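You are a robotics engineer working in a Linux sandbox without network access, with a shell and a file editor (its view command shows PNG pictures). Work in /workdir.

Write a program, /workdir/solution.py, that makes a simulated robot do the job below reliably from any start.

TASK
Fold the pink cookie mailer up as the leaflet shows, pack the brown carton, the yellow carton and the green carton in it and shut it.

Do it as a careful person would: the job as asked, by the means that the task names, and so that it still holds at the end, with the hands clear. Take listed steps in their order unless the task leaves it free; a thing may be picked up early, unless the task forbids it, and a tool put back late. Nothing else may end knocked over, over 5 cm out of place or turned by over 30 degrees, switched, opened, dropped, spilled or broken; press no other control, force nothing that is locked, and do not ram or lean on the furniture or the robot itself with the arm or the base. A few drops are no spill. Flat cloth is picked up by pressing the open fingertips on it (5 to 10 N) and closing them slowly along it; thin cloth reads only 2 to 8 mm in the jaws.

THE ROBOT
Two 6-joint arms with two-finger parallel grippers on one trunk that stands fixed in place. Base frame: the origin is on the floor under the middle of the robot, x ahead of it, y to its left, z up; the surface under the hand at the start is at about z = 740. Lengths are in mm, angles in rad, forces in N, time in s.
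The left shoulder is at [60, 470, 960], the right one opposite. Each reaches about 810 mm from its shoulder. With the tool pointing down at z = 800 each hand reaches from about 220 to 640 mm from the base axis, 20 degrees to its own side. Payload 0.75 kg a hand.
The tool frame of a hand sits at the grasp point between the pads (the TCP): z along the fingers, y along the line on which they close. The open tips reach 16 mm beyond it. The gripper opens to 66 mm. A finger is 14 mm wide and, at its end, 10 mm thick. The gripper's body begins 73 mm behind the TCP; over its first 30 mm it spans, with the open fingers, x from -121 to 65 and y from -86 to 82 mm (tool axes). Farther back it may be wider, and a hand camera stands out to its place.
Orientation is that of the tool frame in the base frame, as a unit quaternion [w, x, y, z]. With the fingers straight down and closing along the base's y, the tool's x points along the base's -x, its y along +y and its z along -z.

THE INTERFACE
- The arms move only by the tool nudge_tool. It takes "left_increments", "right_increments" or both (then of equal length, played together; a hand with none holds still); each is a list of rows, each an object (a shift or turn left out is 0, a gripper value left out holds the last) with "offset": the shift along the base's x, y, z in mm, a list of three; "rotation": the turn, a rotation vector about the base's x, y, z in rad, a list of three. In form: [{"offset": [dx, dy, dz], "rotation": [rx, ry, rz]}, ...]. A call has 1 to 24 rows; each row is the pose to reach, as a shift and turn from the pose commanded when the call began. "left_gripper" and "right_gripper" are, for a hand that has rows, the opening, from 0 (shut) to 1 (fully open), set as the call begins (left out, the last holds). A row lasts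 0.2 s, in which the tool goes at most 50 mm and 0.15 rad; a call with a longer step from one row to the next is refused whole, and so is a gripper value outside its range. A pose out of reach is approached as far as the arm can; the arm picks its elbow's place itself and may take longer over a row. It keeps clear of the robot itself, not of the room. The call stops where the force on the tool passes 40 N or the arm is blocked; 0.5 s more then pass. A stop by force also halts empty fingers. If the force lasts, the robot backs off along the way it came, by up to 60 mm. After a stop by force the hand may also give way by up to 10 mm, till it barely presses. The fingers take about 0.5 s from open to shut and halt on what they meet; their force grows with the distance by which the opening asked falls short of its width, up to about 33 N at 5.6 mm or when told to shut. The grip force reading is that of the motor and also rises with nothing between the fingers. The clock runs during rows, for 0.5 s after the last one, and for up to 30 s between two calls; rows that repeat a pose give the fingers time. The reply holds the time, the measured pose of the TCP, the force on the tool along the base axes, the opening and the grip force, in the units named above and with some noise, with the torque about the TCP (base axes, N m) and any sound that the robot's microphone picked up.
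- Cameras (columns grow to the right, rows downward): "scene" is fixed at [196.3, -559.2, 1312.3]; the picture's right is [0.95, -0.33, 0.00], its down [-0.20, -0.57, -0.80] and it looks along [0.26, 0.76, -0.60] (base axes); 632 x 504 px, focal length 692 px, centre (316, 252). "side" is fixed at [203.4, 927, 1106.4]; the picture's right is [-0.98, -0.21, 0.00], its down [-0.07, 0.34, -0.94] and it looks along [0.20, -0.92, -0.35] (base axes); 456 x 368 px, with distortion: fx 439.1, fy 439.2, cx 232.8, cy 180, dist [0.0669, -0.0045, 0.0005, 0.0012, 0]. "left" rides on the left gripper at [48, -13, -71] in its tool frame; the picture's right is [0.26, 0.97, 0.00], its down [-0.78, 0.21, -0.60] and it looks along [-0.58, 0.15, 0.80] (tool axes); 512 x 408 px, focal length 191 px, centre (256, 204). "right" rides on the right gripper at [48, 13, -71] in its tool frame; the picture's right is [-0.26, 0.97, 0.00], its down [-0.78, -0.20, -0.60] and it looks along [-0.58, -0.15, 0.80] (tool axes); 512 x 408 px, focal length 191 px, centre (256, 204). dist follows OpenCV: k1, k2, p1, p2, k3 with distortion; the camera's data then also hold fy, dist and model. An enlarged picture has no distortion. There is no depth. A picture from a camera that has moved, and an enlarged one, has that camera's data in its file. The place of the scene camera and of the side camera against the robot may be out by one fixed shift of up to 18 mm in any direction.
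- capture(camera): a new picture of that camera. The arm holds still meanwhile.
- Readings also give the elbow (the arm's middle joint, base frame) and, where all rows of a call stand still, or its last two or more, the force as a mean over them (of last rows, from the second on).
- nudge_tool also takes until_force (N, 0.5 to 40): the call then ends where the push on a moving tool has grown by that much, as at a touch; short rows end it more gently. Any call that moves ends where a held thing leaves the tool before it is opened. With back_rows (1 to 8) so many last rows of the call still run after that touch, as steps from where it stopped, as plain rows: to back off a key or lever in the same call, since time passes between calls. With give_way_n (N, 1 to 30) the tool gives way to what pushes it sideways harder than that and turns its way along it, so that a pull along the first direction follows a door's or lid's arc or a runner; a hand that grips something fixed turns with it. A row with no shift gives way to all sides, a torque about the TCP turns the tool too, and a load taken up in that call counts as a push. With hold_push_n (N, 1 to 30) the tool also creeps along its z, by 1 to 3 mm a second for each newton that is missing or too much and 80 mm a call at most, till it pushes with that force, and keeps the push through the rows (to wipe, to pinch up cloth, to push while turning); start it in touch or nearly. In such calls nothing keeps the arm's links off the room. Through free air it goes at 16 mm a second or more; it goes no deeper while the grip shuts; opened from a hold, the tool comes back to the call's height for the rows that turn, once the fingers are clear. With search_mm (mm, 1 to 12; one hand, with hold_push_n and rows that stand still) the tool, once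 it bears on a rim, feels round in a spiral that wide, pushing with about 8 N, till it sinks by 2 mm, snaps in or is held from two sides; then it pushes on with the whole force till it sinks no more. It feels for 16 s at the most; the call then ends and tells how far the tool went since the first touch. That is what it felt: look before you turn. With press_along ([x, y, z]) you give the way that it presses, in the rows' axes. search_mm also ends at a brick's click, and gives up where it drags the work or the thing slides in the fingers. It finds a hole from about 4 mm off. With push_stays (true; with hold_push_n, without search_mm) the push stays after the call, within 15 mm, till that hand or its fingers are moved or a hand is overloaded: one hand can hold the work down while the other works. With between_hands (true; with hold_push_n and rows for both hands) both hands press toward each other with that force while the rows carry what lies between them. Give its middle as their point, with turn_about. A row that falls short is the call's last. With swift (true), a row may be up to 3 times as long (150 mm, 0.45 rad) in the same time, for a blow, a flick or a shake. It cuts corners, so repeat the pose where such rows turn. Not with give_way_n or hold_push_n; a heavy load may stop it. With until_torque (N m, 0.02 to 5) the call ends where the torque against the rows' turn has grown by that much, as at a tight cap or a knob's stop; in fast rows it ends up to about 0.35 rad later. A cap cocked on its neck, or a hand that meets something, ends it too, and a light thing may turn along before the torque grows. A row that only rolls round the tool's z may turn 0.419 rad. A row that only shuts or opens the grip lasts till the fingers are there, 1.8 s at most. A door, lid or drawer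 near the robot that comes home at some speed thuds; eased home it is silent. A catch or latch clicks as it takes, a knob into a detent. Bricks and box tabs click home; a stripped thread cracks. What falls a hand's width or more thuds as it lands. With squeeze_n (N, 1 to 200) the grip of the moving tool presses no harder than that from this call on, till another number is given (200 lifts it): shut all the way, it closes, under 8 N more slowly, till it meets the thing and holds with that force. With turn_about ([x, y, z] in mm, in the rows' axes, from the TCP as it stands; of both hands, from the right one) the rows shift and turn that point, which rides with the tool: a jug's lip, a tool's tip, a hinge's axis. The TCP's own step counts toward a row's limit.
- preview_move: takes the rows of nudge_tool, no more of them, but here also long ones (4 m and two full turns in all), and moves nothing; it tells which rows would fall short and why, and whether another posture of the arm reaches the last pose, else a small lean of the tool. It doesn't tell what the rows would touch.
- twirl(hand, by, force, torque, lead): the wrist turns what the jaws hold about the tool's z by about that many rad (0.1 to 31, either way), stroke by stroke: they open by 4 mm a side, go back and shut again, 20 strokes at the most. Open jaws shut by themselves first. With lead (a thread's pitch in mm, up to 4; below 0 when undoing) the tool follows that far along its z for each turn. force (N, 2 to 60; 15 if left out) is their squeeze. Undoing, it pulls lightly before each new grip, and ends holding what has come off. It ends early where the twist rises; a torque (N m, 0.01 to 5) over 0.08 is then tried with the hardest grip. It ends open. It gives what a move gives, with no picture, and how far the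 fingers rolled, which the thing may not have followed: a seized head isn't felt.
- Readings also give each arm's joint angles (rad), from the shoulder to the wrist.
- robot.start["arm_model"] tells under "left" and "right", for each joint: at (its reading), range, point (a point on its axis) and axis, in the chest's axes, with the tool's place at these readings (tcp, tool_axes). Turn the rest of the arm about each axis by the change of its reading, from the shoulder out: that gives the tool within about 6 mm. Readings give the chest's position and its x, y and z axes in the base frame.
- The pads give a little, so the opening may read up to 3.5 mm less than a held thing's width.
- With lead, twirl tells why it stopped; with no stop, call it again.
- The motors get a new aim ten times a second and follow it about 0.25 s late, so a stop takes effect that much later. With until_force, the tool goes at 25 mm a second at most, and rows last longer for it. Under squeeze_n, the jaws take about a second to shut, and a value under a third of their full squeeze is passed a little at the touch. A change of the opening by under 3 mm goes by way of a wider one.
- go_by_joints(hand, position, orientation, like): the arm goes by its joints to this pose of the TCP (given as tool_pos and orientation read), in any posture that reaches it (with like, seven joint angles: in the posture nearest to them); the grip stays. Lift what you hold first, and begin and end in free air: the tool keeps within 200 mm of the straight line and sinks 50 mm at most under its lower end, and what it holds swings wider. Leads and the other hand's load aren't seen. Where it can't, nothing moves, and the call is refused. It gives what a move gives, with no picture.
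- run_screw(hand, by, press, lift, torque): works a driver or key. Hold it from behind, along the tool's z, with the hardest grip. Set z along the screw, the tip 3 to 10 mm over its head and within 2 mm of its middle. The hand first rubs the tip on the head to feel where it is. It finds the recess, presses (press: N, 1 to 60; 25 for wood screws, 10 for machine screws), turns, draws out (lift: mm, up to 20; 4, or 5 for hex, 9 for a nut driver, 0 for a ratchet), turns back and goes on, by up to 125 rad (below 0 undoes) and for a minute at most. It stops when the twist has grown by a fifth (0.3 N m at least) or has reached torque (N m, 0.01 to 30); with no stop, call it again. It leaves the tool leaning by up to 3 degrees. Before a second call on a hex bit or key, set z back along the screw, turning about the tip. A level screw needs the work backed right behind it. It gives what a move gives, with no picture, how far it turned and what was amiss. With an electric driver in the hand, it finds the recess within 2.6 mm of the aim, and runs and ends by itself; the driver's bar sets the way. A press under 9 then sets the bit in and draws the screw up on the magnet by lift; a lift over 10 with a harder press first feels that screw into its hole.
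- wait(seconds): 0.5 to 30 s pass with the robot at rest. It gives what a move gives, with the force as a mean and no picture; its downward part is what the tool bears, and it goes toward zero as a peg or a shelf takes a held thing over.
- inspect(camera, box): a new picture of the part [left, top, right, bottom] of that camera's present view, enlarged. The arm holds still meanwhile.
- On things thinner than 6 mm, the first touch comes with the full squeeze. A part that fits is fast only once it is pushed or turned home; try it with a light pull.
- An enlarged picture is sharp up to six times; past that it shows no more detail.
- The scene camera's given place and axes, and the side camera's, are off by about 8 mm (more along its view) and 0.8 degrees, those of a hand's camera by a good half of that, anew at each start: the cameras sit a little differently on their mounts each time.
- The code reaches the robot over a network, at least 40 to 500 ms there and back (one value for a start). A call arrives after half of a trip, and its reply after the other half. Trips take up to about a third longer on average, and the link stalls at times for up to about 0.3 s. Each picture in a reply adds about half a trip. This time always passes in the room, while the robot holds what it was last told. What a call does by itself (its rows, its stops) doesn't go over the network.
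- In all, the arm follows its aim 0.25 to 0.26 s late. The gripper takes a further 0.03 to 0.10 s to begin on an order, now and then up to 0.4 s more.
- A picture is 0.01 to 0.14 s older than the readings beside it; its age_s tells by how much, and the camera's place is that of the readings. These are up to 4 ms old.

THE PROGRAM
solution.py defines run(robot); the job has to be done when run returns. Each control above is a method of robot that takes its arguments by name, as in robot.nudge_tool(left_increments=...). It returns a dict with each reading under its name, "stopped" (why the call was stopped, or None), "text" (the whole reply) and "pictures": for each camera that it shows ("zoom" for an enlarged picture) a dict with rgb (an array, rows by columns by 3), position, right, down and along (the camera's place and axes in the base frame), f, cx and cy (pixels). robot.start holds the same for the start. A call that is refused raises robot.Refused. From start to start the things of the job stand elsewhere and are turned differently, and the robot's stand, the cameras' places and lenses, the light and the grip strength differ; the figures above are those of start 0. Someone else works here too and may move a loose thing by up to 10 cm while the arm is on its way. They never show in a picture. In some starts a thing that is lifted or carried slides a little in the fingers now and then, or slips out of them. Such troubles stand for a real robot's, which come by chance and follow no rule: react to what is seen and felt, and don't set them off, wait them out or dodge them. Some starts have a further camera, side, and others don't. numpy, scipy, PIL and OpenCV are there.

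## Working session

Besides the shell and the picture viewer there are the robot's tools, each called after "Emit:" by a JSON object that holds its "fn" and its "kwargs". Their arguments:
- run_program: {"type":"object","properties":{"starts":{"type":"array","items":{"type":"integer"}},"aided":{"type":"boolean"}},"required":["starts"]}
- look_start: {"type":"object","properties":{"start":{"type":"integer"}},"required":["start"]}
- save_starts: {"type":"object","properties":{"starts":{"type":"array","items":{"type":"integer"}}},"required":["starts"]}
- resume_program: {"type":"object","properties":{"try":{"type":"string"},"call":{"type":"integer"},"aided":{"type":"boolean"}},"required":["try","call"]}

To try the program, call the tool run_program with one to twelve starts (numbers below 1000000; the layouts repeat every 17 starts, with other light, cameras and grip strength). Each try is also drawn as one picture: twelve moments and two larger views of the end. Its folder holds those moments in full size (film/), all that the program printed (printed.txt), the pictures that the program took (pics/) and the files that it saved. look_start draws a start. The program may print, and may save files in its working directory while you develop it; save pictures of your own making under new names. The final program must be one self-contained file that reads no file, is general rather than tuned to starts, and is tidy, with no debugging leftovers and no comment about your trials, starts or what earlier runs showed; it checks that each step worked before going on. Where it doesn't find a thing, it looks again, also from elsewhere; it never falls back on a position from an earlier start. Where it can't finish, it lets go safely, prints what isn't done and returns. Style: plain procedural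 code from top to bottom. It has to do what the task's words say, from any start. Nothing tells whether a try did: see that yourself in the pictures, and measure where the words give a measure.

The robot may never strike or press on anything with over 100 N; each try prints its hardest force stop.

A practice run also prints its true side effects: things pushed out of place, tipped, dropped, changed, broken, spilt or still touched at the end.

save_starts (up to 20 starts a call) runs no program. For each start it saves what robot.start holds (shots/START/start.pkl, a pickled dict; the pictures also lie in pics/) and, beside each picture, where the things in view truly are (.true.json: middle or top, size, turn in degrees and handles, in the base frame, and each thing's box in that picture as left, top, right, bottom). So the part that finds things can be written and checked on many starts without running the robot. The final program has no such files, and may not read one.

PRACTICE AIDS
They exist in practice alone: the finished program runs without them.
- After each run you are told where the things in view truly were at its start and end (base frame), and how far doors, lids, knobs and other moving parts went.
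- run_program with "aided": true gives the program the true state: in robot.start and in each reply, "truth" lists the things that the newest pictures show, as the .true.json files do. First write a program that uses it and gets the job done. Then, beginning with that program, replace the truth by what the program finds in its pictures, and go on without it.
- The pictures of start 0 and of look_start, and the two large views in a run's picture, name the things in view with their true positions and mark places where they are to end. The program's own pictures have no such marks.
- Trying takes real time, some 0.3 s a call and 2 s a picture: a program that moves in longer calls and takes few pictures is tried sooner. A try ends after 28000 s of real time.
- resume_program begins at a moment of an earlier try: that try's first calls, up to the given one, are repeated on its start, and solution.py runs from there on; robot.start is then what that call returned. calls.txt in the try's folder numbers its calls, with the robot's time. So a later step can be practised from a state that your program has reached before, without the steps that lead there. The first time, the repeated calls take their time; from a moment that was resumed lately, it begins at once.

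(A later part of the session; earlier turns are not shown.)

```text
truly, at the start (base frame, mm): pink cookie mailer middle [308.0, 140.0, 741.0], turned -82.0 degrees; brown carton middle [571.0, -67.0, 754.0], turned -69.0 degrees; pink cookie mailer inside top [312.0, 141.0, 743.0], turned -82.0 degrees; yellow carton middle [465.0, -67.0, 754.0], turned -70.0 degrees; green carton middle [393.0, -176.0, 754.0], turned -76.0 degrees; pink cookie mailer back wall middle [388.0, 151.0, 741.0], turned to -0.0 degrees (shut 90.0, open 0.0); pink cookie mailer right inner wall middle [334.0, -44.0, 741.0], turned to -0.0 degrees (shut 90.0, open 0.0); pink cookie mailer lid middle [466.0, 162.0, 741.0], turned to -0.0 degrees (shut 90.0, open 0.0); pink cookie mailer right wall top middle [329.0, -13.0, 741.0], turned to -0.0 degrees (shut 90.0, open 0.0); pink cookie mailer left back ear middle [371.0, 262.0, 741.0], turned to 0.0 degrees (shut 90.0, open 0.0); pink cookie mailer right back ear middle [402.0, 40.0, 741.0], turned to 0.0 degrees (shut 90.0, open 0.0); pink cookie mailer left lid wing middle [452.0, 264.0, 741.0], turned to 0.0 degrees (shut 90.0, open 0.0); pink cookie mailer right outer wall middle [325.0, 19.0, 741.0], turned to -0.0 degrees (shut 90.0, open 0.0); pink cookie mailer right lid wing middle [480.0, 60.0, 741.0], turned to 0.0 degrees (shut 90.0, open 0.0); pink cookie mailer left outer wall middle [291.0, 261.0, 741.0], turned to -0.0 degrees (shut 90.0, open 0.0); pink cookie mailer tuck flap middle [540.0, 173.0, 741.0], turned to -0.0 degrees (shut 90.0, open 0.0)
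truly, at the end (base frame, mm): pink cookie mailer middle [394.0, -9.0, 741.0], turned -106.0 degrees; brown carton middle [410.0, 35.0, 757.0], turned -104.0 degrees; pink cookie mailer inside top [398.0, -10.0, 743.0], turned -106.0 degrees; yellow carton middle [398.0, -9.0, 757.0], turned 75.0 degrees; green carton middle [388.0, -49.0, 757.0], turned 75.0 degrees; yellow flower disc middle [288.0, -336.0, 760.0], turned -90.0 degrees; orange star disc middle [368.0, -336.0, 760.0], turned -90.0 degrees; wooden disc rest middle [368.0, -336.0, 749.0], turned -90.0 degrees; blue clover disc middle [448.0, -336.0, 760.0], turned -90.0 degrees; press foot ring middle [328.0, -461.0, 752.0], turned -90.0 degrees; clear press barrel middle [498.0, -416.0, 787.0], turned -90.0 degrees; pink cookie mailer right wall top middle [369.0, -95.0, 799.0], turned to 92.5 degrees (shut 90.0, open 0.0); red press knob middle [543.0, -336.0, 754.0], turned -90.0 degrees; pink cookie mailer left wall top middle [419.0, 78.0, 800.0], turned to 88.9 degrees (shut 90.0, open 0.0); pink cookie mailer right outer wall middle [368.0, -99.0, 771.0], turned to 89.5 degrees (shut 90.0, open 0.0); press plunger middle [498.0, -501.0, 785.0], turned -90.0 degrees
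truly, parts that move: pink cookie mailer back wall turns from 90 (shut) to 0 (open) degrees: -0 at the start, -0 to 91.3 on the way, 91.3 at the end; pink cookie mailer right inner wall turns from 90 (shut) to 0 (open) degrees: -0 at the start, -0 to 110.8 on the way, 86.8 at the end; pink cookie mailer lid turns from 90 (shut) to 0 (open) degrees: -0 at the start, -9.8 to 91.4 on the way, 91.3 at the end; pink cookie mailer right wall top turns from 90 (shut) to 0 (open) degrees: -0 at the start, -0.3 to 99 on the way, 92.5 at the end; pink cookie mailer left back ear turns from 90 (shut) to 0 (open) degrees: 0 at the start, 0 to 147.2 on the way, 89.5 at the end; pink cookie mailer right back ear turns from 90 (shut) to 0 (open) degrees: 0 at the start, -4.2 to 145.6 on the way, 89.5 at the end; pink cookie mailer left lid wing turns from 90 (shut) to 0 (open) degrees: 0 at the start, 0 to 166.1 on the way, 95.2 at the end; pink cookie mailer right outer wall turns from 90 (shut) to 0 (open) degrees: -0 at the start, -2 to 90.5 on the way, 89.5 at the end
cal 47 95.5 [306.7 142.9   8.4] ['scene', 'side'] off [-1.3  2.9] 0.4
114 t231  [307 143   8] > slide_blank
133 t262 lo=3 [318 138  24] > rfb
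231 t464 front=37 back=70 lo=-0 [392  18   6] > crease_front
   249 track True lfe -7/-16
249 t509 front=85 lfe=-7 [412  22  16] > fold_ears left
278 t572 back=74 lfe=90 lbe=85 [376  21   1] > fold_ears right
309 t638 lt=4 rfe=93 rbe=85 [383  20   0] > shut_side left
    b86f85o90 click@click_side:1782
362 t717 back=87 lbe=90 lo=89 lt=91 li=87 [385  20   1] > shut_side right
    click@click_side:1781
411 t796 front=90 tuck=3 rfe=90 rbe=90 ro=91 rt=89 ri=88 [382  19   0] > pack brown
   434 held [ 3.9 47.1 29. ] tilt 0 tip [ 2.8 45.6 30.8] w39.0 slide -3
450 t857  [380  21  -1] > pack yellow
   475 held [ 1.5  2.4 31. ] tilt 1 tip [-1.   0.9 34.6] w38.8 slide 1
491 t919 li=94 rt=93 ri=84 [380  22  -1] > pack green
   514 held [  3.6 -38.9  34. ] tilt 1 tip [  1.8 -40.   35.4] w38.7 slide -3
524 t965 lt=87 ri=90 [381  22  -1] > fold_flaps left
563 t1043 tuck=57 lw=96 li=99 rt=88 [381  19  -1] > fold_flaps right
593 t1096 lt=90 li=87 rw=98 [385   1  -7] > lower_lid
607 t1123 back=92 lid=24 [386  -4 -15] > lead_tuck_in
    68/112 66/105 66/105 81/98 87/93 91/88 91/88
The mailer is folded, packed and shut.
END 642 t1181 real 03:07+1996 pics 201 cpu 25 | front=89 back=92 lid=90 tuck=84 lfe=91 lbe=90 lw=96 lo=91 lt=88 li=90 rfe=90 rbe=90 rw=99 ro=90 rt=94 ri=90 [393.9  -6.1 -15.8]

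start 41: the program ran to its end; ended at 1236 s after 653 calls; force stops 0; side effects: none; picture: runs/114_start41/film.png
truly, at the start (base frame, mm): pink cookie mailer middle [249.0, 115.0, 741.0], turned -83.0 degrees; brown carton middle [500.0, -305.0, 754.0], turned -12.0 degrees; pink cookie mailer inside top [253.0, 115.0, 743.0], turned -83.0 degrees; yellow carton middle [470.0, -45.0, 754.0], turned -73.0 degrees; green carton middle [506.0, -183.0, 754.0], turned -110.0 degrees; pink cookie mailer back wall middle [329.0, 125.0, 741.0], turned to -0.0 degrees (shut 90.0, open 0.0); pink cookie mailer lid middle [407.0, 134.0, 741.0], turned to -0.0 degrees (shut 90.0, open 0.0); pink cookie mailer right back ear middle [341.0, 13.0, 741.0], turned to 0.0 degrees (shut 90.0, open 0.0); pink cookie mailer left back ear middle [313.0, 236.0, 741.0], turned to 0.0 degrees (shut 90.0, open 0.0); pink cookie mailer right lid wing middle [420.0, 32.0, 741.0], turned to 0.0 degrees (shut 90.0, open 0.0); pink cookie mailer left lid wing middle [394.0, 237.0, 741.0], turned to 0.0 degrees (shut 90.0, open 0.0); pink cookie mailer tuck flap middle [481.0, 144.0, 741.0], turned to -0.0 degrees (shut 90.0, open 0.0); blue clover disc middle [398.0, -436.0, 760.0], turned -90.0 degrees; pink cookie mailer right outer wall middle [264.0, -7.0, 741.0], turned to -0.0 degrees (shut 90.0, open 0.0); pink cookie mailer left outer wall middle [233.0, 236.0, 741.0], turned to -0.0 degrees (shut 90.0, open 0.0); red press knob middle [493.0, -436.0, 754.0], turned -90.0 degrees
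truly, at the end (base frame, mm): pink cookie mailer middle [394.0, -5.0, 741.0], turned -102.0 degrees; brown carton middle [410.0, 46.0, 757.0], turned -110.0 degrees; pink cookie mailer inside top [398.0, -6.0, 743.0], turned -102.0 degrees; yellow carton middle [399.0, -3.0, 757.0], turned -102.0 degrees; green carton middle [390.0, -43.0, 757.0], turned 78.0 degrees; orange star disc middle [318.0, -436.0, 760.0], turned -90.0 degrees; blue clover disc middle [398.0, -436.0, 760.0], turned -90.0 degrees; yellow flower disc middle [238.0, -436.0, 760.0], turned -90.0 degrees; wooden disc rest middle [318.0, -436.0, 749.0], turned -90.0 degrees; clear press barrel middle [448.0, -516.0, 787.0], turned -90.0 degrees; red press knob middle [493.0, -436.0, 754.0], turned -90.0 degrees; pink cookie mailer right wall top middle [375.0, -94.0, 800.0], turned to 86.6 degrees (shut 90.0, open 0.0); pink cookie mailer left wall top middle [413.0, 83.0, 800.0], turned to 83.3 degrees (shut 90.0, open 0.0); press foot ring middle [278.0, -561.0, 752.0], turned -90.0 degrees; pink cookie mailer left front ear middle [382.0, 89.0, 771.0], turned to 89.4 degrees (shut 90.0, open 0.0); pink cookie mailer right outer wall middle [374.0, -97.0, 771.0], turned to 89.5 degrees (shut 90.0, open 0.0)
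truly, parts that move: pink cookie mailer back wall turns from 90 (shut) to 0 (open) degrees: -0 at the start, -0 to 91.8 on the way, 91.3 at the end; pink cookie mailer lid turns from 90 (shut) to 0 (open) degrees: -0 at the start, -9.5 to 91.4 on the way, 91.4 at the end; pink cookie mailer right back ear turns from 90 (shut) to 0 (open) degrees: 0 at the start, -2.5 to 148.9 on the way, 89.5 at the end; pink cookie mailer left back ear turns from 90 (shut) to 0 (open) degrees: 0 at the start, 0 to 148.7 on the way, 89.5 at the end; pink cookie mailer right lid wing turns from 90 (shut) to 0 (open) degrees: 0 at the start, -0.6 to 169.1 on the way, 94.4 at the end; pink cookie mailer left lid wing turns from 90 (shut) to 0 (open) degrees: 0 at the start, 0 to 166.3 on the way, 92.1 at the end; pink cookie mailer tuck flap turns from 90 (shut) to 0 (open) degrees: -0 at the start, -0 to 114.5 on the way, 88.1 at the end; pink cookie mailer right outer wall turns from 90 (shut) to 0 (open) degrees: -0 at the start, -2.1 to 90.5 on the way, 89.5 at the end
cal 50 107.3 [251.1 118.4   7.8] ['scene', 'side'] off [2.1 3.4] 0.8
set_aside: the green carton isn't in the fingers
116 t242  [251 118   8] > slide_blank
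135 t275  [313 138  22] > rfb
222 t454 front=37 back=71 [392  14   5] > crease_front
240 t501 front=81 lfe=-15 [414  20  16] > fold_ears left
269 t566 lfe=90 lbe=87 [378  26   0] > fold_ears right
299 t632 rfe=87 rbe=86 [382  17   1] > shut_side left
   367 track True li 88/99
    b87f81o90 b87f82o90 click@rock:1768
367 t739 back=84 tuck=4 lbe=90 lo=88 lt=86 li=88 [377  20   1] > shut_side right
   378 track True li 89/99
   413 track True lt 90/80 li 87/99 ri 82/92
    click@click_side:1782
419 t827 front=89 tuck=-0 lt=90 rfe=91 rbe=91 ro=90 rt=95 ri=82 [381  19  -1] > pack brown
   442 held [ 3.5 45.4 27. ] tilt 0 tip [ 0.2 46.2 32.1] w38.7 slide 1
458 t893 rt=89 ri=87 [382  23  -1] > pack yellow
   482 held [ 3.8 -0.3 27. ] tilt 2 tip [-0.8 -0.4 33.1] w38.8 slide 0
498 t954 tuck=3 lt=81 rbe=88 [380  26  -1] > pack green
   522 held [  4.1 -41.4  35. ] tilt 1 tip [  0.5 -40.9  35.1] w38.6 slide -2
532 t1004 lt=89 [381  23  -1] > fold_flaps left
574 t1089 tuck=57 lw=97 [375  18  -1] > fold_flaps right
   603 track True lt 94/84 li 84/96
603 t1143 lo=92 lt=94 li=84 rw=96 rt=83 [388  -1  -7] > lower_lid
617 t1174 back=90 lid=27 tuck=52 lt=90 li=89 rt=88 [387  -1 -13] > lead_tuck_in
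    63/112 65/105 65/105 85/93 87/92 91/88 91/88
The mailer is folded, packed and shut.
END 653 t1236 real 03:07+2063 pics 201 cpu 27 | front=86 back=90 lid=93 tuck=82 lfe=91 lbe=90 lw=95 lo=91 lt=89 li=90 rfe=90 rbe=90 rw=95 ro=90 rt=93 ri=90 [395.3  -0.9 -11.6]

start 44: the program ran to its end; ended at 917 s after 508 calls; force stops 0; side effects: none; picture: runs/114_start44/film.png
truly, at the start (base frame, mm): pink cookie mailer middle [285.0, 49.0, 741.0], turned -83.0 degrees; brown carton middle [432.0, -102.0, 754.0], turned -120.0 degrees; pink cookie mailer inside top [289.0, 49.0, 743.0], turned -83.0 degrees; yellow carton middle [346.0, -223.0, 754.0], turned -134.0 degrees; green carton middle [592.0, -113.0, 754.0], turned -162.0 degrees; pink cookie mailer back wall middle [365.0, 59.0, 741.0], turned to -0.0 degrees (shut 90.0, open 0.0); pink cookie mailer left back ear middle [350.0, 170.0, 741.0], turned to 0.0 degrees (shut 90.0, open 0.0); pink cookie mailer left outer wall middle [270.0, 171.0, 741.0], turned to -0.0 degrees (shut 90.0, open 0.0); pink cookie mailer lid middle [443.0, 69.0, 741.0], turned to -0.0 degrees (shut 90.0, open 0.0); pink cookie mailer right inner wall middle [308.0, -136.0, 741.0], turned to -0.0 degrees (shut 90.0, open 0.0); pink cookie mailer left lid wing middle [431.0, 171.0, 741.0], turned to 0.0 degrees (shut 90.0, open 0.0); pink cookie mailer left wall top middle [266.0, 203.0, 741.0], turned to -0.0 degrees (shut 90.0, open 0.0); pink cookie mailer right wall top middle [304.0, -105.0, 741.0], turned to -0.0 degrees (shut 90.0, open 0.0); pink cookie mailer front wall middle [205.0, 39.0, 741.0], turned to -0.0 degrees (shut 90.0, open 0.0); pink cookie mailer left inner wall middle [262.0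, 234.0, 741.0], turned to -0.0 degrees (shut 90.0, open 0.0); pink cookie mailer left front ear middle [193.0, 151.0, 741.0], turned to -0.0 degrees (shut 90.0, open 0.0)
truly, at the end (base frame, mm): pink cookie mailer middle [343.0, 25.0, 741.0], turned -87.0 degrees; brown carton middle [469.0, -250.0, 754.0], turned -89.0 degrees; pink cookie mailer inside top [347.0, 25.0, 743.0], turned -87.0 degrees; yellow carton middle [379.0, -250.0, 754.0], turned -90.0 degrees; green carton middle [592.0, -113.0, 754.0], turned -162.0 degrees; pink cookie mailer left lid wing middle [405.0, 132.0, 848.0], turned to -0.1 degrees (shut 90.0, open 0.0); pink cookie mailer right lid wing middle [417.0, -74.0, 848.0], turned to -0.3 degrees (shut 90.0, open 0.0); pink cookie mailer tuck flap middle [421.0, 30.0, 923.0], turned to 0.3 degrees (shut 90.0, open 0.0); pink cookie mailer left inner wall middle [336.0, 130.0, 802.0], turned to 71.4 degrees (shut 90.0, open 0.0); pink cookie mailer left wall top middle [335.0, 156.0, 789.0], turned to 39.5 degrees (shut 90.0, open 0.0); pink cookie mailer lid middle [411.0, 29.0, 848.0], turned to 1.4 degrees (shut 90.0, open 0.0); pink cookie mailer right front ear middle [317.0, -68.0, 771.0], turned to 85.7 degrees (shut 90.0, open 0.0); pink cookie mailer left front ear middle [305.0, 116.0, 771.0], turned to 82.0 degrees (shut 90.0, open 0.0); pink cookie mailer left outer wall middle [336.0, 137.0, 763.0], turned to 48.7 degrees (shut 90.0, open 0.0); pink cookie mailer left back ear middle [371.0, 120.0, 772.0], turned to 80.9 degrees (shut 90.0, open 0.0); pink cookie mailer right back ear middle [382.0, -66.0, 772.0], turned to 82.1 degrees (shut 90.0, open 0.0)
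truly, parts that move: pink cookie mailer back wall turns from 90 (shut) to 0 (open) degrees: -0 at the start, -0 to 92.7 on the way, 80.4 at the end; pink cookie mailer left back ear turns from 90 (shut) to 0 (open) degrees: 0 at the start, 0 to 140.5 on the way, 80.9 at the end; pink cookie mailer left outer wall turns from 90 (shut) to 0 (open) degrees: -0 at the start, -0.6 to 90.4 on the way, 48.7 at the end; pink cookie mailer lid turns from 90 (shut) to 0 (open) degrees: -0 at the start, -4.4 to 9.9 on the way, 1.4 at the end; pink cookie mailer right inner wall turns from 90 (shut) to 0 (open) degrees: -0 at the start, -0 to 0.6 on the way, 0.1 at the end; pink cookie mailer left lid wing turns from 90 (shut) to 0 (open) degrees: 0 at the start, -0.1 to 0.8 on the way, -0.1 at the end; pink cookie mailer left wall top turns from 90 (shut) to 0 (open) degrees: -0 at the start, -0 to 71.5 on the way, 39.5 at the end; pink cookie mailer right wall top turns from 90 (shut) to 0 (open) degrees: -0 at the start, -0.6 to -0 on the way, -0 at the end
cal 50 105.5 [292.  49.   7.] ['scene', 'side'] off [7. 0.] 0.0
97 t190  [292  49   7] > slide_blank
116 t224  [321 123  22] > rfb
189 t369 front=36 back=70 [393  22   6] > crease_front
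207 t414 front=87 lfe=-6 rfe=-11 [412  26  16] > fold_ears left
237 t481 back=75 lfe=83 lbe=81 [379  19   0] > fold_ears right
267 t546 rfe=87 rbe=84 [377  20   0] > shut_side left
    b81f85o90 b81f85o90 b84f?o90
349 t674 back=79 lo=50 lt=34 li=76 rt=3 [368  22   2] > shut_side left
   428 track True lt 84/40 li 27/71
    b89f?o90 b91f?o90 b89f?o90
428 t797 lo=46 lt=84 li=27 [357  25   2] > shut_side left
   508 track True lt 30/40 li 81/71
    b88f85o90 b90f?o90 b89f?o90
508 t916 lo=50 lt=30 li=81 [349  26   4] > shut_side left
END 508 t916 real 03:07+1713 pics 125 cpu 21 | front=85 back=80 lfe=85 lbe=82 lo=50 lt=30 li=81 rfe=87 rbe=83 rt=5 [348.8  26.1   3.7]

start 45: the program ran to its end; ended at 1134 s after 637 calls; force stops 0; side effects: none; picture: runs/114_start45/film.png
truly, at the start (base frame, mm): pink cookie mailer middle [342.0, 137.0, 741.0], turned -112.0 degrees; brown carton middle [344.0, -197.0, 754.0], turned 174.0 degrees; pink cookie mailer inside top [346.0, 135.0, 743.0], turned -112.0 degrees; yellow carton middle [542.0, -311.0, 754.0], turned -75.0 degrees; green carton middle [402.0, -107.0, 754.0], turned 96.0 degrees; pink cookie mailer right inner wall middle [271.0, -36.0, 741.0], turned to -0.0 degrees (shut 90.0, open 0.0); pink cookie mailer right wall top middle [283.0, -7.0, 741.0], turned to -0.0 degrees (shut 90.0, open 0.0); pink cookie mailer right back ear middle [372.0, 2.0, 741.0], turned to 0.0 degrees (shut 90.0, open 0.0); pink cookie mailer right outer wall middle [295.0, 23.0, 741.0], turned to -0.0 degrees (shut 90.0, open 0.0); pink cookie mailer right front ear middle [226.0, 63.0, 741.0], turned to -0.0 degrees (shut 90.0, open 0.0); pink cookie mailer right lid wing middle [450.0, -20.0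, 741.0], turned to 0.0 degrees (shut 90.0, open 0.0); pink cookie mailer front wall middle [268.0, 167.0, 741.0], turned to 0.0 degrees (shut 90.0, open 0.0); pink cookie mailer back wall middle [416.0, 106.0, 741.0], turned to -0.0 degrees (shut 90.0, open 0.0); pink cookie mailer left front ear middle [311.0, 271.0, 741.0], turned to -0.0 degrees (shut 90.0, open 0.0); pink cookie mailer lid middle [489.0, 76.0, 741.0], turned to -0.0 degrees (shut 90.0, open 0.0); pink cookie mailer left outer wall middle [388.0, 250.0, 741.0], turned to -0.0 degrees (shut 90.0, open 0.0)
truly, at the end (base frame, mm): pink cookie mailer middle [385.0, 0.0, 741.0], turned -102.0 degrees; yellow carton middle [392.0, -2.0, 757.0], turned 79.0 degrees; green carton middle [384.0, -44.0, 757.0], turned -101.0 degrees; yellow flower disc middle [288.0, -436.0, 760.0], turned -90.0 degrees; orange star disc middle [368.0, -436.0, 760.0], turned -90.0 degrees; wooden disc rest middle [368.0, -436.0, 749.0], turned -90.0 degrees; blue clover disc middle [448.0, -436.0, 760.0], turned -90.0 degrees; pink cookie mailer right wall top middle [366.0, -89.0, 800.0], turned to 89.9 degrees (shut 90.0, open 0.0); clear press barrel middle [498.0, -516.0, 787.0], turned -90.0 degrees; press foot ring middle [328.0, -561.0, 752.0], turned -90.0 degrees; pink cookie mailer left wall top middle [403.0, 88.0, 800.0], turned to 87.8 degrees (shut 90.0, open 0.0); pink cookie mailer right outer wall middle [366.0, -92.0, 771.0], turned to 89.5 degrees (shut 90.0, open 0.0); red press knob middle [543.0, -436.0, 754.0], turned -90.0 degrees; pink cookie mailer right front ear middle [337.0, -83.0, 770.0], turned to 89.4 degrees (shut 90.0, open 0.0); pink cookie mailer right inner wall middle [367.0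, -85.0, 771.0], turned to 89.4 degrees (shut 90.0, open 0.0); pink cookie mailer right lid wing middle [369.0, -79.0, 776.0], turned to 94.7 degrees (shut 90.0, open 0.0)
truly, parts that move: pink cookie mailer right inner wall turns from 90 (shut) to 0 (open) degrees: -0 at the start, -0 to 111 on the way, 89.4 at the end; pink cookie mailer right wall top turns from 90 (shut) to 0 (open) degrees: -0 at the start, -0.4 to 96 on the way, 89.9 at the end; pink cookie mailer right back ear turns from 90 (shut) to 0 (open) degrees: 0 at the start, -3.8 to 145.4 on the way, 89.5 at the end; pink cookie mailer right outer wall turns from 90 (shut) to 0 (open) degrees: -0 at the start, -2.2 to 90.6 on the way, 89.5 at the end; pink cookie mailer right front ear turns from 90 (shut) to 0 (open) degrees: -0 at the start, -7.1 to 163.7 on the way, 89.4 at the end; pink cookie mailer right lid wing turns from 90 (shut) to 0 (open) degrees: 0 at the start, -0.4 to 166.2 on the way, 94.7 at the end; pink cookie mailer front wall turns from 90 (shut) to 0 (open) degrees: 0 at the start, -13.2 to 139.9 on the way, 88.4 at the end; pink cookie mailer back wall turns from 90 (shut) to 0 (open) degrees: -0 at the start, -0 to 91.3 on the way, 91.3 at the end
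cal 47 107.5 [351.6 136.3 -22.2] ['scene', 'side'] off [ 9.6 -0.7] -0.2
set_aside: the brown carton isn't in the fingers
112 t220  [352 136 -22] > slide_blank
131 t253  [329 138  21] > rfb
204 t395 front=36 back=71 [393  23   7] > crease_front
222 t438 front=83 lfe=-19 rt=3 [411  27  16] > fold_ears left
251 t502 back=75 lfe=92 lbe=85 [375  20   0] > fold_ears right
282 t566 rfe=96 rbe=85 [379  22   0] > shut_side left
    b86f?o90 click@click_side:1781
331 t639 back=86 lbe=90 lo=90 lt=90 li=90 [376  17   2] > shut_side right
    click@click_side:1781
385 t724 front=90 rfe=90 rbe=90 ro=92 rt=88 ri=88 [383  20   1] > pack brown
   409 held [ 4.7 45.4 29. ] tilt 3 tip [ 2.4 46.7 29.8] w38.7 slide -2
425 t787 rt=83 ri=92 [384  21   0] > pack yellow
452 t834 rt=88 ri=88 [384  22   0] > pack yellow
   472 held [ 6.5  0.1 35. ] tilt 1 tip [ 5.8  1.7 34.2] w38.6 slide -5
488 t883  [384  28   0] > pack green
   509 held [  5.  -41.3  37. ] tilt 2 tip [  3.8 -39.5  36.2] w38.7 slide -3
519 t925  [384  29   0] > fold_flaps left
561 t1005 tuck=57 lw=96 [374  18   0] > fold_flaps right
589 t1054 rw=99 [386   2  -8] > lower_lid
603 t1081 back=91 lid=25 [384  -2 -14] > lead_tuck_in
    64/113 65/106 65/106 89/91 89/90 91/88 91/88
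The mailer is folded, packed and shut.
END 637 t1134 real 03:07+1903 pics 205 cpu 26 | front=89 back=91 lid=91 tuck=84 lfe=91 lbe=90 lw=96 lo=91 lt=92 li=90 rfe=90 rbe=90 rw=100 ro=92 rt=91 ri=90 [394.7   1.2 -11.5]
```

```bash
cd /workdir; ls; wc -l f/*.py; cat mk.sh; cat f/p5_fold.py
```

```text
__pycache__
dev
f
f_105
f_111
f_112
mk.sh
pics
runs
shots
solution.py
start0
sub.py
v
   145 f/dev.py
   400 f/p1_arms.py
   166 f/p2_model.py
   353 f/p3_calib.py
   301 f/p4_look.py
   145 f/p4_mcartons.py
   460 f/p5_fold.py
   155 f/p6_pack.py
   212 f/p7_shut.py
    92 f/p8_run.py
  2429 total
#!/bin/bash
# mk.sh [VISION=0/1] [RESUME path or -] [STOP step]   ;  mk.sh final
cd /workdir; cat f/p?_*.py > solution.py
if [ "$1" != final ]; then
  R=None; [ -n "$2" ] && [ "$2" != - ] && R="'/workdir/runs/$2'"
  echo -e "\nVISION, RESUME, STOP = ${1:-0}, $R, '$3'" >> solution.py; cat f/dev.py >> solution.py
fi
python3 dev/chk.py


# ---------------------------------------------------------------- holding and shifting the mailer

HOME = vec(375, 20, 0)
SCOOPING_PLACE = vec(319, 135, 25)
REARING_WAY = (vec(300, 90, 9), vec(292, 28, -14))
WAY_HOME = vec(340, 25, -7)
CLOSING_PLACE = vec(385, 0, -8)


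def distance_from(pose):
    """About how far the floor's corners lie from where a pose (x, y, yaw) would have them."""
    return norm(frame()[:2] - pose[:2]) + 2 * abs(wrap(job.yaw - pose[2]))


def holds_card(hand):
    return 1.2 < width(hand) < 4.5


def press_down(hand, u, v, axes, force):
    """Holds flat card down with the shut fingertips."""
    touch = spot((u, v, CARD + 0.6), axes, tip_corner(axes, -UP))
    swing({hand: shifted(touch, z=45)}, {hand: 0})
    confirm(hand)
    move(hand, shifted(touch, z=8), 7, free=True)
    move(hand, [touch, pressing(touch, force)], 3)


def lift_off(hand, height=80):
    touch = shifted(arms[hand].aim)
    move(hand, [touch, shifted(touch, z=10)], 4)
    move(hand, shifted(touch, v=SIDE[hand] * height / 2, z=height), free=True)


def move_held(hand, waypoints, step, share=0.8):
    """One hand follows waypoints while the other holds the card down and takes up a share of its push."""
    path = through(hand, waypoints, step)
    place, axes, press = arms[OTHER[hand]].aim
    play({hand: path, OTHER[hand]: [(place, axes, press * UP - share * push * vec(1, 1, 0)) for _, _, push in path]})


def seat(hand):
    """Sets the floor on the table by the pinched front wall and notes where the wall is held."""
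    move(hand, pressing(arms[hand].aim, 6))
    job.grasp = where(hand)[1:] - (0, CARD / 2)


def carry(hand, goal, grasp):
    """Shifts the mailer to a pose; grasp() gives the waypoint of the hand that holds it."""
    start, waypoints = frame(), []
    for k in (0.25, 0.5, 0.75, 1):
        set_frame(*(start + k * (goal - start)))
        waypoints.append(grasp())
    move(hand, waypoints, 12)


def unpinch(hand, way=60):
    move(hand, shifted(arms[hand].aim), grip=50)
    move(hand, shifted(arms[hand].aim, back=way), free=True)
    move(hand, shifted(arms[hand].aim, v=SIDE[hand] * (130 - way), z=50), free=True)


def pinch_front(hand, v=55, lean=20, height=28):
    """Takes hold of the upright front wall and brings the mailer home by it; returns the grasp."""
    axes = tool_axes(hand, 0, lean, 90)

    def astride():
        return spot((-53, SIDE[hand] * v, height), axes)

    def grasp():
        return spot((-51.4, job.grasp[0], job.grasp[1] + CARD / 2), axes)

    swing({hand: shifted(astride(), back=60)}, {hand: 50})
    confirm(hand)
    move(hand, astride(), 12, free=True)
    settle(hand)
    move(hand, pressing(astride(), 2), grip=0)
    need(holds_card(hand), "the front wall isn't in the fingers")
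    seat(hand)
    carry(hand, HOME, grasp)
    look([OTHER[hand]])
    job.grasp[0] = where(hand)[1]
    return grasp


def slide_blank():
    """Both hands press on the flat blank and slide it to where its front edge can be scooped up."""
    start, press = frame(), 13
    shift = SCOOPING_PLACE - start
    shift[2] = wrap(shift[2])
    shift *= min(1, 65 / max(abs(shift[2]), 1))

    def on_way(point, k):
        x, y, yaw = start + k * shift
        return vec(x, y, TABLE) + rz(yaw) @ point

    def awkwardness(hand, point, axes):
        cost = -0.1 * abs(point[1])
        for k in (0, 0.5, 1):
            place = on_way(point, k) - axes @ tip_corner(axes, -UP)
            q, bulk = posture(hand, place, axes), hand_points(hand, 0) @ axes.T + place
            cost += 500 if q is None else 300 * max(0, q[1] - 1.05)
            cost += 3 * max(0, 280 - place[0]) + 0.3 * max(0, place[0] - 450)
            cost += 8 * max(0, 12 - gap_to_blocks(bulk, STAND).min()) + 8 * max(0, bulk[:, 0].max() - 570)
        return cost

    points, axes = {}, {}
    for hand in HANDS:
        s = SIDE[hand] * np.sign(cos(start[2] + shift[2] / 2))
        choice = [(vec(u, s * v, CARD + 0.6), tool_axes(hand, *leaning))
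                  for leaning in ((0, 18, 0), (15, 18, 0), (0, 22, 90))
                  for u, v in ((25, 180), (25, 125), (78, 112), (160, 105), (80, 60), (150, 60))]
        points[hand], axes[hand] = min(choice, key=lambda way: awkwardness(hand, *way))

    def both(*stages):
        """Each stage: share of the way, height, press, and pull along the way."""
        waypoints = {hand: [] for hand in HANDS}
        for hand, point in points.items():
            way = on_way(point, 1) - on_way(point, 0)
            for k, height, down, pull in stages:
                place = on_way(point, k) + height * UP - axes[hand] @ tip_corner(axes[hand], -UP)
                waypoints[hand].append((place, axes[hand], pull * way / max(norm(way), 10) - down * UP))
        return waypoints

    swing({hand: path[0] for hand, path in both((0, 70, 0, 0)).items()}, {hand: 0 for hand in HANDS})
    confirm("left")
    move_both(both((0, 8, 0, 0)), 12, free=True)
    move_both(both((0, 0, 0, 0), (0, 0, press, 0)), 3)
    move_both(both(*[(k, 0, press, 0.4 * press) for k in np.linspace(0, 1, 6)]), 9)
    move_both(both((1, 0, press, 0), (1, 0, 0, 0), (1, 10, 0, 0)), 5)
    set_frame(*(start + shift))
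    move_both(both((1, 90, 0, 0)), 30, free=True)


# ---------------------------------------------------------------- front wall and back wall

def scoop_front(firmer):
    """One pad of the open right hand catches the front wall's edge and lifts it by friction."""
    hand, start = "right", job.angles["front"]
    axes = rz(8) @ tool_axes(hand, -4, 33, -90)
    corner = vec(tip_corner(axes, -UP)[0], -OPEN / 2 * np.sign(axes[0, 1]), 14)
    edge, under = -51.4 - 57.4 * cos(start), np.clip(57.4 * sin(start), 0, 14)
    height = max(57.4 * sin(start) - under, 0)

    def pad(u, z, push=0, lift=0):
        return spot((u, np.interp(u, (-90, -55), (-46, -58)), z), axes, corner, vec(push, 0, lift))

    swing({hand: pad(-120, 70)}, {hand: OPEN})
    move(hand, pad(edge - 7, height + 7), 7, free=True)
    move(hand, pad(edge - 6, height + 3), 2, free=True)
    settle(hand)
    if start < 4:
        move(hand, [pad(edge - 6, 1), pad(edge - 6, 1, 0, -5)], 2)
        move_held(hand, [pad(edge, 1, 3, -6), pad(edge + 1, 1, 8 + 2 * firmer, -8),
                         pad(edge + 1, 1, 8 + firmer, -20)], 4)
    else:
        move_held(hand, [pad(edge - 3, height + 2), pad(edge + 1, height + 2, 7, -2)], 4)
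    under, push = max(under - 2, 0), 8 + firmer * (start < 4)
    move_held(hand, [pad(-51.4 - 56.4 * cos(a), 57.4 * sin(a) - under, np.interp(a, (0, 30, 65), (push, 6.5, 4)),
                         np.interp(a, (0, 20, 65), (1, 2, -2))) for a in np.linspace(start, 65, 14)], 6)
    move_held(hand, [pad(-66, 46 - under / 2, 4, -3), pad(-55, 38, 5, -2), pad(-42, 35, 6, -3)], 6)
    move_held(hand, [pad(-60, 38), pad(-100, 38), pad(-108, 40), pad(-108, 100)], 12)
    expect({"front": 57})


def rearing(angle, pitch, push=0, turn=0):
    """The right hand on the front wall, with the floor reared up about the back crease."""
    floor, wall = ry(angle), ry(pitch)
    target = vec(51.4, 0, CARD / 2) + floor @ vec(-102.8, 0, 0) + wall @ vec(0, *job.grasp)
    return spot(target, wall @ tool_axes("right", 0, 22, -90), force=floor @ vec(push, 0, turn))


def reared(angle, push, turn=0):
    return rearing(angle, np.interp(angle, (0, 90, 150), (19, 15, 45)), push, turn)


def front_is_started():
    return job.angles["front"] > 33


def raise_front_and_back():
    """Raises the front wall, then creases the back wall by rearing the floor up over it."""
    hand, other = "right", "left"
    flat = job.angles["back"] < 20
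    if flat:
        press_down(other, 20, -13, tool_axes(other, 20, 35, 90), 16)
    else:
        press_down(other, 0, 125, tool_axes(other, 0, 12, -160), 16)
    look([hand])
    for firmer in (0, 1, 0, 2):
        if front_is_started() or flat and distance_from(SCOOPING_PLACE) > 40:
            break
        scoop_front(firmer)
        look([hand])
    if not front_is_started():
        return lift_off(other)

    job.grasp = vec(-62, 27)
    goal = rearing(0, 0)
    swing({hand: shifted(goal, u=-25, z=60)}, {hand: OPEN})
    move(hand, shifted(goal, u=-25, z=-5), 12, free=True)
    move_held(hand, [shifted(goal, u=-10, z=-5), shifted(goal, u=10), shifted(goal, u=28)], 8)
    move(hand, pressing(goal, 2), 9, grip=0)
    need(holds_card(hand), "the front wall isn't in the fingers")
    lift_off(other)
    swing({other: parked(other)})
    seat(hand)

    for pose in REARING_WAY:
        carry(hand, pose, lambda: rearing(0, np.interp(job.origin[1], (90, 140), (19, 0))))
    expect({"front": 109})
    look([other])
    job.grasp[0] = where(hand)[1] if abs(where(hand)[1] - job.grasp[0]) > 3 else job.grasp[0]
    need(holds_card(hand), "the front wall has slipped from the fingers")

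    upright = [reared(a, np.interp(a, (0, 70, 90), (2, 4, 17)), min(3.5, a / 12)) for a in range(6, 91, 6)]
    if flat:
        press_down(other, 96, 72, tool_axes(other, 14, 25, 0), 18)
        move_held(hand, upright, 8, share=0)
        lift_off(other, 20)
        move(other, spot((130, 220, 120), tool_axes(other, 0, 15, 0)), free=True)
    else:
        move(hand, upright, 8)
    move(hand, [reared(a, np.interp(a, (90, 110, 150), (17, 12, 5)), 4.5) for a in np.linspace(96, 145, 10)], 8)
    dwell(5)
    move(hand, [reared(a, np.interp(a, (70, 90, 110, 150), (0, 6, 8, 5))) for a in np.linspace(145, 50, 14)], 12)
    carry(hand, WAY_HOME, lambda: rearing(45, 10))
    move(hand, [rearing(a, a / 5) for a in (35, 20, 10, 0)], 12)
    carry(hand, HOME, lambda: rearing(0, 0))
    unpinch(hand)
    expect({"front": 37, "back": 72})


def crease_front():
    """Bends the front wall far over, so that it springs back to upright."""
    hand, other, top = "right", "left", 158
    if job.angles["front"] > 62 and distance_from(HOME) > 30:
        pinch_front(hand)
        unpinch(hand)
    press_down(other, 0, 125, tool_axes(other, 0, 12, -160), 18)

    def pad(angle, radius, push):
        target = (-51.4 - radius * cos(angle) - 8 * sin(angle) ** 2, -30, 1.3 + radius * sin(angle) - 2 * cos(angle))
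        axes = tool_axes(hand, np.interp(angle, (70, top), (0, -8)), 10, -165)
        return spot(target, axes, force=max(push, 0) * vec(sin(angle), 0, cos(angle)))

    def at_edge(angle):
        target = (-59.4 - 57.4 * cos(angle), -30, max(57.4 * sin(angle) - 19, 7))
        return spot(target, tool_axes(hand, 0, 10, -165))

    start = min(job.angles["front"], 50)
    swing({hand: shifted(at_edge(start), u=-10, z=70)}, {hand: 0})
    move(hand, shifted(at_edge(start), u=-10), 12, free=True)
    move_held(hand, [at_edge(a) for a in np.linspace(start, 58, 5)]
              + [pad(a, np.interp(a, (40, 70, 110, top), (45, 36, 42, 46)), (a - 60) / 13)
                 for a in np.linspace(51, top, 14)], 8)
    dwell(10)
    move_held(hand, [pad(a, 48, (a - 85) / 9.3) for a in np.linspace(top, 70, 6)], 12)
    move(hand, shifted(arms[hand].aim, z=60), free=True)
    lift_off(other, 70)
    expect({"front": 88})


# ---------------------------------------------------------------- ears and side walls

def fold_ear(hand, wall):
    """The shut fingers sweep an ear far in, so that it springs back to square."""
    s, k = SIDE[hand], 1 if wall == "back" else -1
    sweep = []
    for angle in np.linspace(-35, 145, 13):
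        if wall == "back":
            tilt = job.angles["back"] + np.interp(angle, (0, 40, 90, 145), (0, 6, 0, -12))
            height = np.interp(angle, (0, 50), (30, 17))
            axes = tool_axes(hand, np.interp(angle, (0, 60), (10, -5)), 50, -70)
        else:
            tilt, height, axes = 88, 20, tool_axes(hand, 0, 20, -165)
        up, inward, outward = vec(k * cos(tilt), 0, sin(tilt)), vec(-k * sin(tilt), 0, cos(tilt)), vec(0, s, 0)
        along = outward * cos(angle) + inward * sin(angle)
        onward = inward * cos(angle) - outward * sin(angle)
        target = vec(k * 51.4, s * 90, 1.3) + up * height + along * np.interp(angle, (25, 60), (35, 31)) - 11 * onward
        sweep.append(spot(target, axes, force=onward * np.clip(angle / 50, 0, 3)))
    swing({hand: shifted(sweep[0], v=s * 60, z=70)}, {hand: 0})
    move(hand, [shifted(sweep[0], v=s * 25, z=20), sweep[0]], 15, free=True)
    move(hand, sweep, 9)
    dwell(4)
    back = [shifted(waypoint) for waypoint in sweep[-2:5:-2]]
    move(hand, back + [shifted(sweep[6], v=s * 45, z=25), shifted(sweep[6], v=s * 70, z=70)], 14)
    expect({f"{hand} {wall} ear": 84})


def ear_is_in(hand, wall):
    return job.angles[f"{hand} {wall} ear"] > 60


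def fold_ears(hand):
    pinch_front(OTHER[hand])
    for wall in ("back", "front"):
        if not ear_is_in(hand, wall):
            fold_ear(hand, wall)
    unpinch(OTHER[hand])


def at_side(hand, v, z, lean=0, back=-12, u=0, press=0):
    """The fingers beside or astride a side wall, v from the middle."""
    axes = tool_axes(hand, back, lean, 2 * lean - 180)
    return spot((u, SIDE[hand] * v, z), axes, force=-press * UP)


def rolling(hand, v, z, lean=0):
    pitch = -12 * (1 - lean / 45)
    return at_side(hand, v, z, lean, pitch, 2 + pitch * 0.7 * min(z, 60) / 60)


def raising(hand, angle, radius, lean):
    return rolling(hand, 93 + radius * cos(angle), 1 + radius * sin(angle), lean)


def tipped(waypoint, angle, v):
    """A waypoint turned about a line on the table that runs along u."""
    turn, pivot = job.axes @ rx(angle) @ job.axes.T, to_base((0, v, 0))
    return pivot + turn @ (waypoint[0] - pivot), turn @ waypoint[1], ZERO


def on_upright_lid(hand, back, lid, force=ZERO):
    """The fingers on both faces of the lid, reaching in over its wing."""
    crease, axes = lid_frame(back, lid)
    return spot(crease + axes @ vec(0, *job.grasp), axes @ tool_axes(hand, 0, 78, -90), force=force)


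def pinch_lid(hand):
    """Takes hold of the foot of the lid; returns the grasp."""
    back, lid = job.angles["back"], job.angles["lid"]
    job.grasp = vec(SIDE[hand] * 62, 24)
    grasp = on_upright_lid(hand, back, lid)
    swing({hand: shifted(grasp, z=45, back=110)}, {hand: 50})
    move(hand, shifted(grasp, back=85), free=True)
    confirm(hand)
    move(hand, grasp, 12, free=True)
    settle(hand)
    move(hand, pressing(grasp, 2), grip=0)
    need(holds_card(hand), "the lid isn't in the fingers")
    move(hand, pressing(grasp, 5))
    crease, axes = lid_frame(back, lid)
    job.grasp = ((where(hand) - crease) @ axes)[1:]
    look([OTHER[hand]])
    job.grasp[0] = where(hand)[1]
    return on_upright_lid(hand, job.angles["back"], job.angles["lid"])


def right_back_wall(hand):
    """Pushes the back wall forward till its ears stand on the floor, and from there a little back."""
    back, lid = job.angles["back"], job.angles["lid"]
    stop = on_upright_lid(hand, 92, -4, vec(-5, 0, -14))
    move(hand, on_upright_lid(hand, back, lid, vec(-14 * cos(back), 0, -14)), 3)
    move(hand, [on_upright_lid(hand, 90, max(lid, 0), vec(-3, 0, -14)), stop], 3)
    set_frame(*(job.origin + to_base(where(hand)) - stop[0] - stop[1] @ TIP)[:2], job.yaw)
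    upright = where(hand)[0] + 4
    for _ in range(7):
        miss = upright - where(hand)[0]
        if abs(miss) < 1.2:
            break
        move(hand, (shifted(arms[hand].aim, u=np.clip(miss, -3, 3))[0], *stop[1:]))
    expect({"back": 88, "lid": 0})


def tip_over(hand, grasp, pivot, tip):
    """Gets a finger under the side panel while the other hand tips the mailer."""
    s, other = SIDE[hand], OTHER[hand]
    tipping = [tipped(grasp, s * angle, -s * pivot) for angle in np.linspace(0, tip, 9)]
    swing({hand: rolling(hand, 265, 90, 45)}, {hand: 0})
    move(other, tipping[::4], 10)
    move(hand, [rolling(hand, 240, 48, 45), rolling(hand, 192, 30, 45)], 15, free=True)
    play({hand: line(arms[hand].aim, raising(hand, 22, 90, 45), count=8), other: tipping[-2::-1]})


def roll_side(hand):
    """Raises the side panel and rolls it over, ending astride it."""
    move(hand, [raising(hand, *way) for way in ((40, 88, 45), (55, 88, 45), (70, 88, 30), (85, 88, 12), (95, 86, 0))], 8)
    move(hand, line(rolling(hand, 86, 87), rolling(hand, 112, 87), count=3), 50, grip=52)
    move(hand, [rolling(hand, v, z) for v, z in ((95, 86), (82, 76), (74, 60), (74, 18))], 8)


def roll_side_again(hand):
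    """Takes a side panel that has sprung back between the open fingers, and brings it upright."""
    def astride(angle, gap=0):
        lean, pad = np.interp(angle, (60, 90), (30, 10)), gap - 20.6
        v = 93.2 + 58 * cos(angle) - 12 * sin(lean) + pad * cos(lean)
        z = 1.4 + 58 * sin(angle) - 12 * cos(lean) - pad * sin(lean)
        return spot((-6, SIDE[hand] * v, z), tool_axes(hand, lean / 5 - 12, lean, 0.8 * lean - 180))

    start = min(job.angles[hand + " outer"], 60)
    swing({hand: shifted(astride(start, 6), back=70)}, {hand: 44})
    move(hand, astride(start, 6), 12, free=True)
    move(hand, [astride(angle) for angle in np.linspace(start, 90, 6)], 6)
    move(hand, line(arms[hand].aim, rolling(hand, 73, 50), count=3), 50, grip=52)
    move(hand, [rolling(hand, 74, 40), rolling(hand, 74, 18)], 6)


def rock(hand):
    """Rocks the wall that a hand holds to and fro, so that its ear sinks and the inner wall comes free."""
    place, axes, force = arms[hand].aim
    move(hand, [(place + job.axes @ vec(u, 0, 0), axes, force) for u in (-8, 4, 0)], 2)


def click_side(hand):
    """Squeezes the inner wall against the outer one and strokes its tab down into the slot."""
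    clicks = job.clicks
    expect({f"{hand} outer": 90, f"{hand} top": 90, f"{hand} inner": 90,
            f"{hand} front ear": 90, f"{hand} back ear": 90})
    for attempts in range(3):
        for opening, v, z in ((36, 80, 20), (22, 85, 23), (0, 89, 26)):
            move(hand, at_side(hand, v, z), 3, grip=opening, squeeze_n=200)
        move(hand, at_side(hand, 89, 26, press=15), 3)
        for squeeze, z in ((15, 24), (11, 21), (7, 18)):
            set_grip(hand, 0, squeeze_n=squeeze)
            move(hand, at_side(hand, 89, z, press=15), 2)
            if attempts and job.clicks == clicks:
                rock(OTHER[hand])
        move(hand, at_side(hand, 87, 18), grip=34, squeeze_n=200)
        if job.clicks > clicks:
            break
    move(hand, at_side(hand, 89, 100, u=-10), free=True)


def press_side(hand):
    """Presses on the wall's top, which drives the tab all the way home."""
    top = at_side(hand, 88, 62, u=-3)
    move(hand, shifted(top, z=18), grip=0, free=True)
    move(hand, [shifted(top, z=4), top, pressing(top, 12)], 4)
    move(hand, pressing(top, 22), 4)
    move(hand, [shifted(top, z=1), shifted(top, z=40)], 10)
    move(hand, shifted(top, v=SIDE[hand] * 90, z=80), free=True)


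def side_is_shut(hand):
    """A side wall whose tab doesn't hold springs far out."""
    return job.angles[hand + " outer"] > 78


def shut_side(hand):
    """Rolls a side wall in; till the first one is in, the back wall has to be held upright for it."""
    other = OTHER[hand]
    first = not side_is_shut(other)
    sprung = job.angles[hand + " outer"] > 35 and job.angles[hand + " top"] + job.angles[hand + " inner"] > 55
    if first and distance_from(HOME) > 30:
        pinch_front(other)
        unpinch(other)
    grasp = pinch_lid(other) if first else pinch_front(other, 40, 27, 35)()
    if not sprung:
        tip_over(hand, grasp, *((213, 10) if first else (93, 15)))
    if first:
        right_back_wall(other)
    if sprung:
        roll_side_again(hand)
    else:
        roll_side(hand)
    click_side(hand)
    press_side(hand)
    unpinch(other, 90 if first else 60)
```

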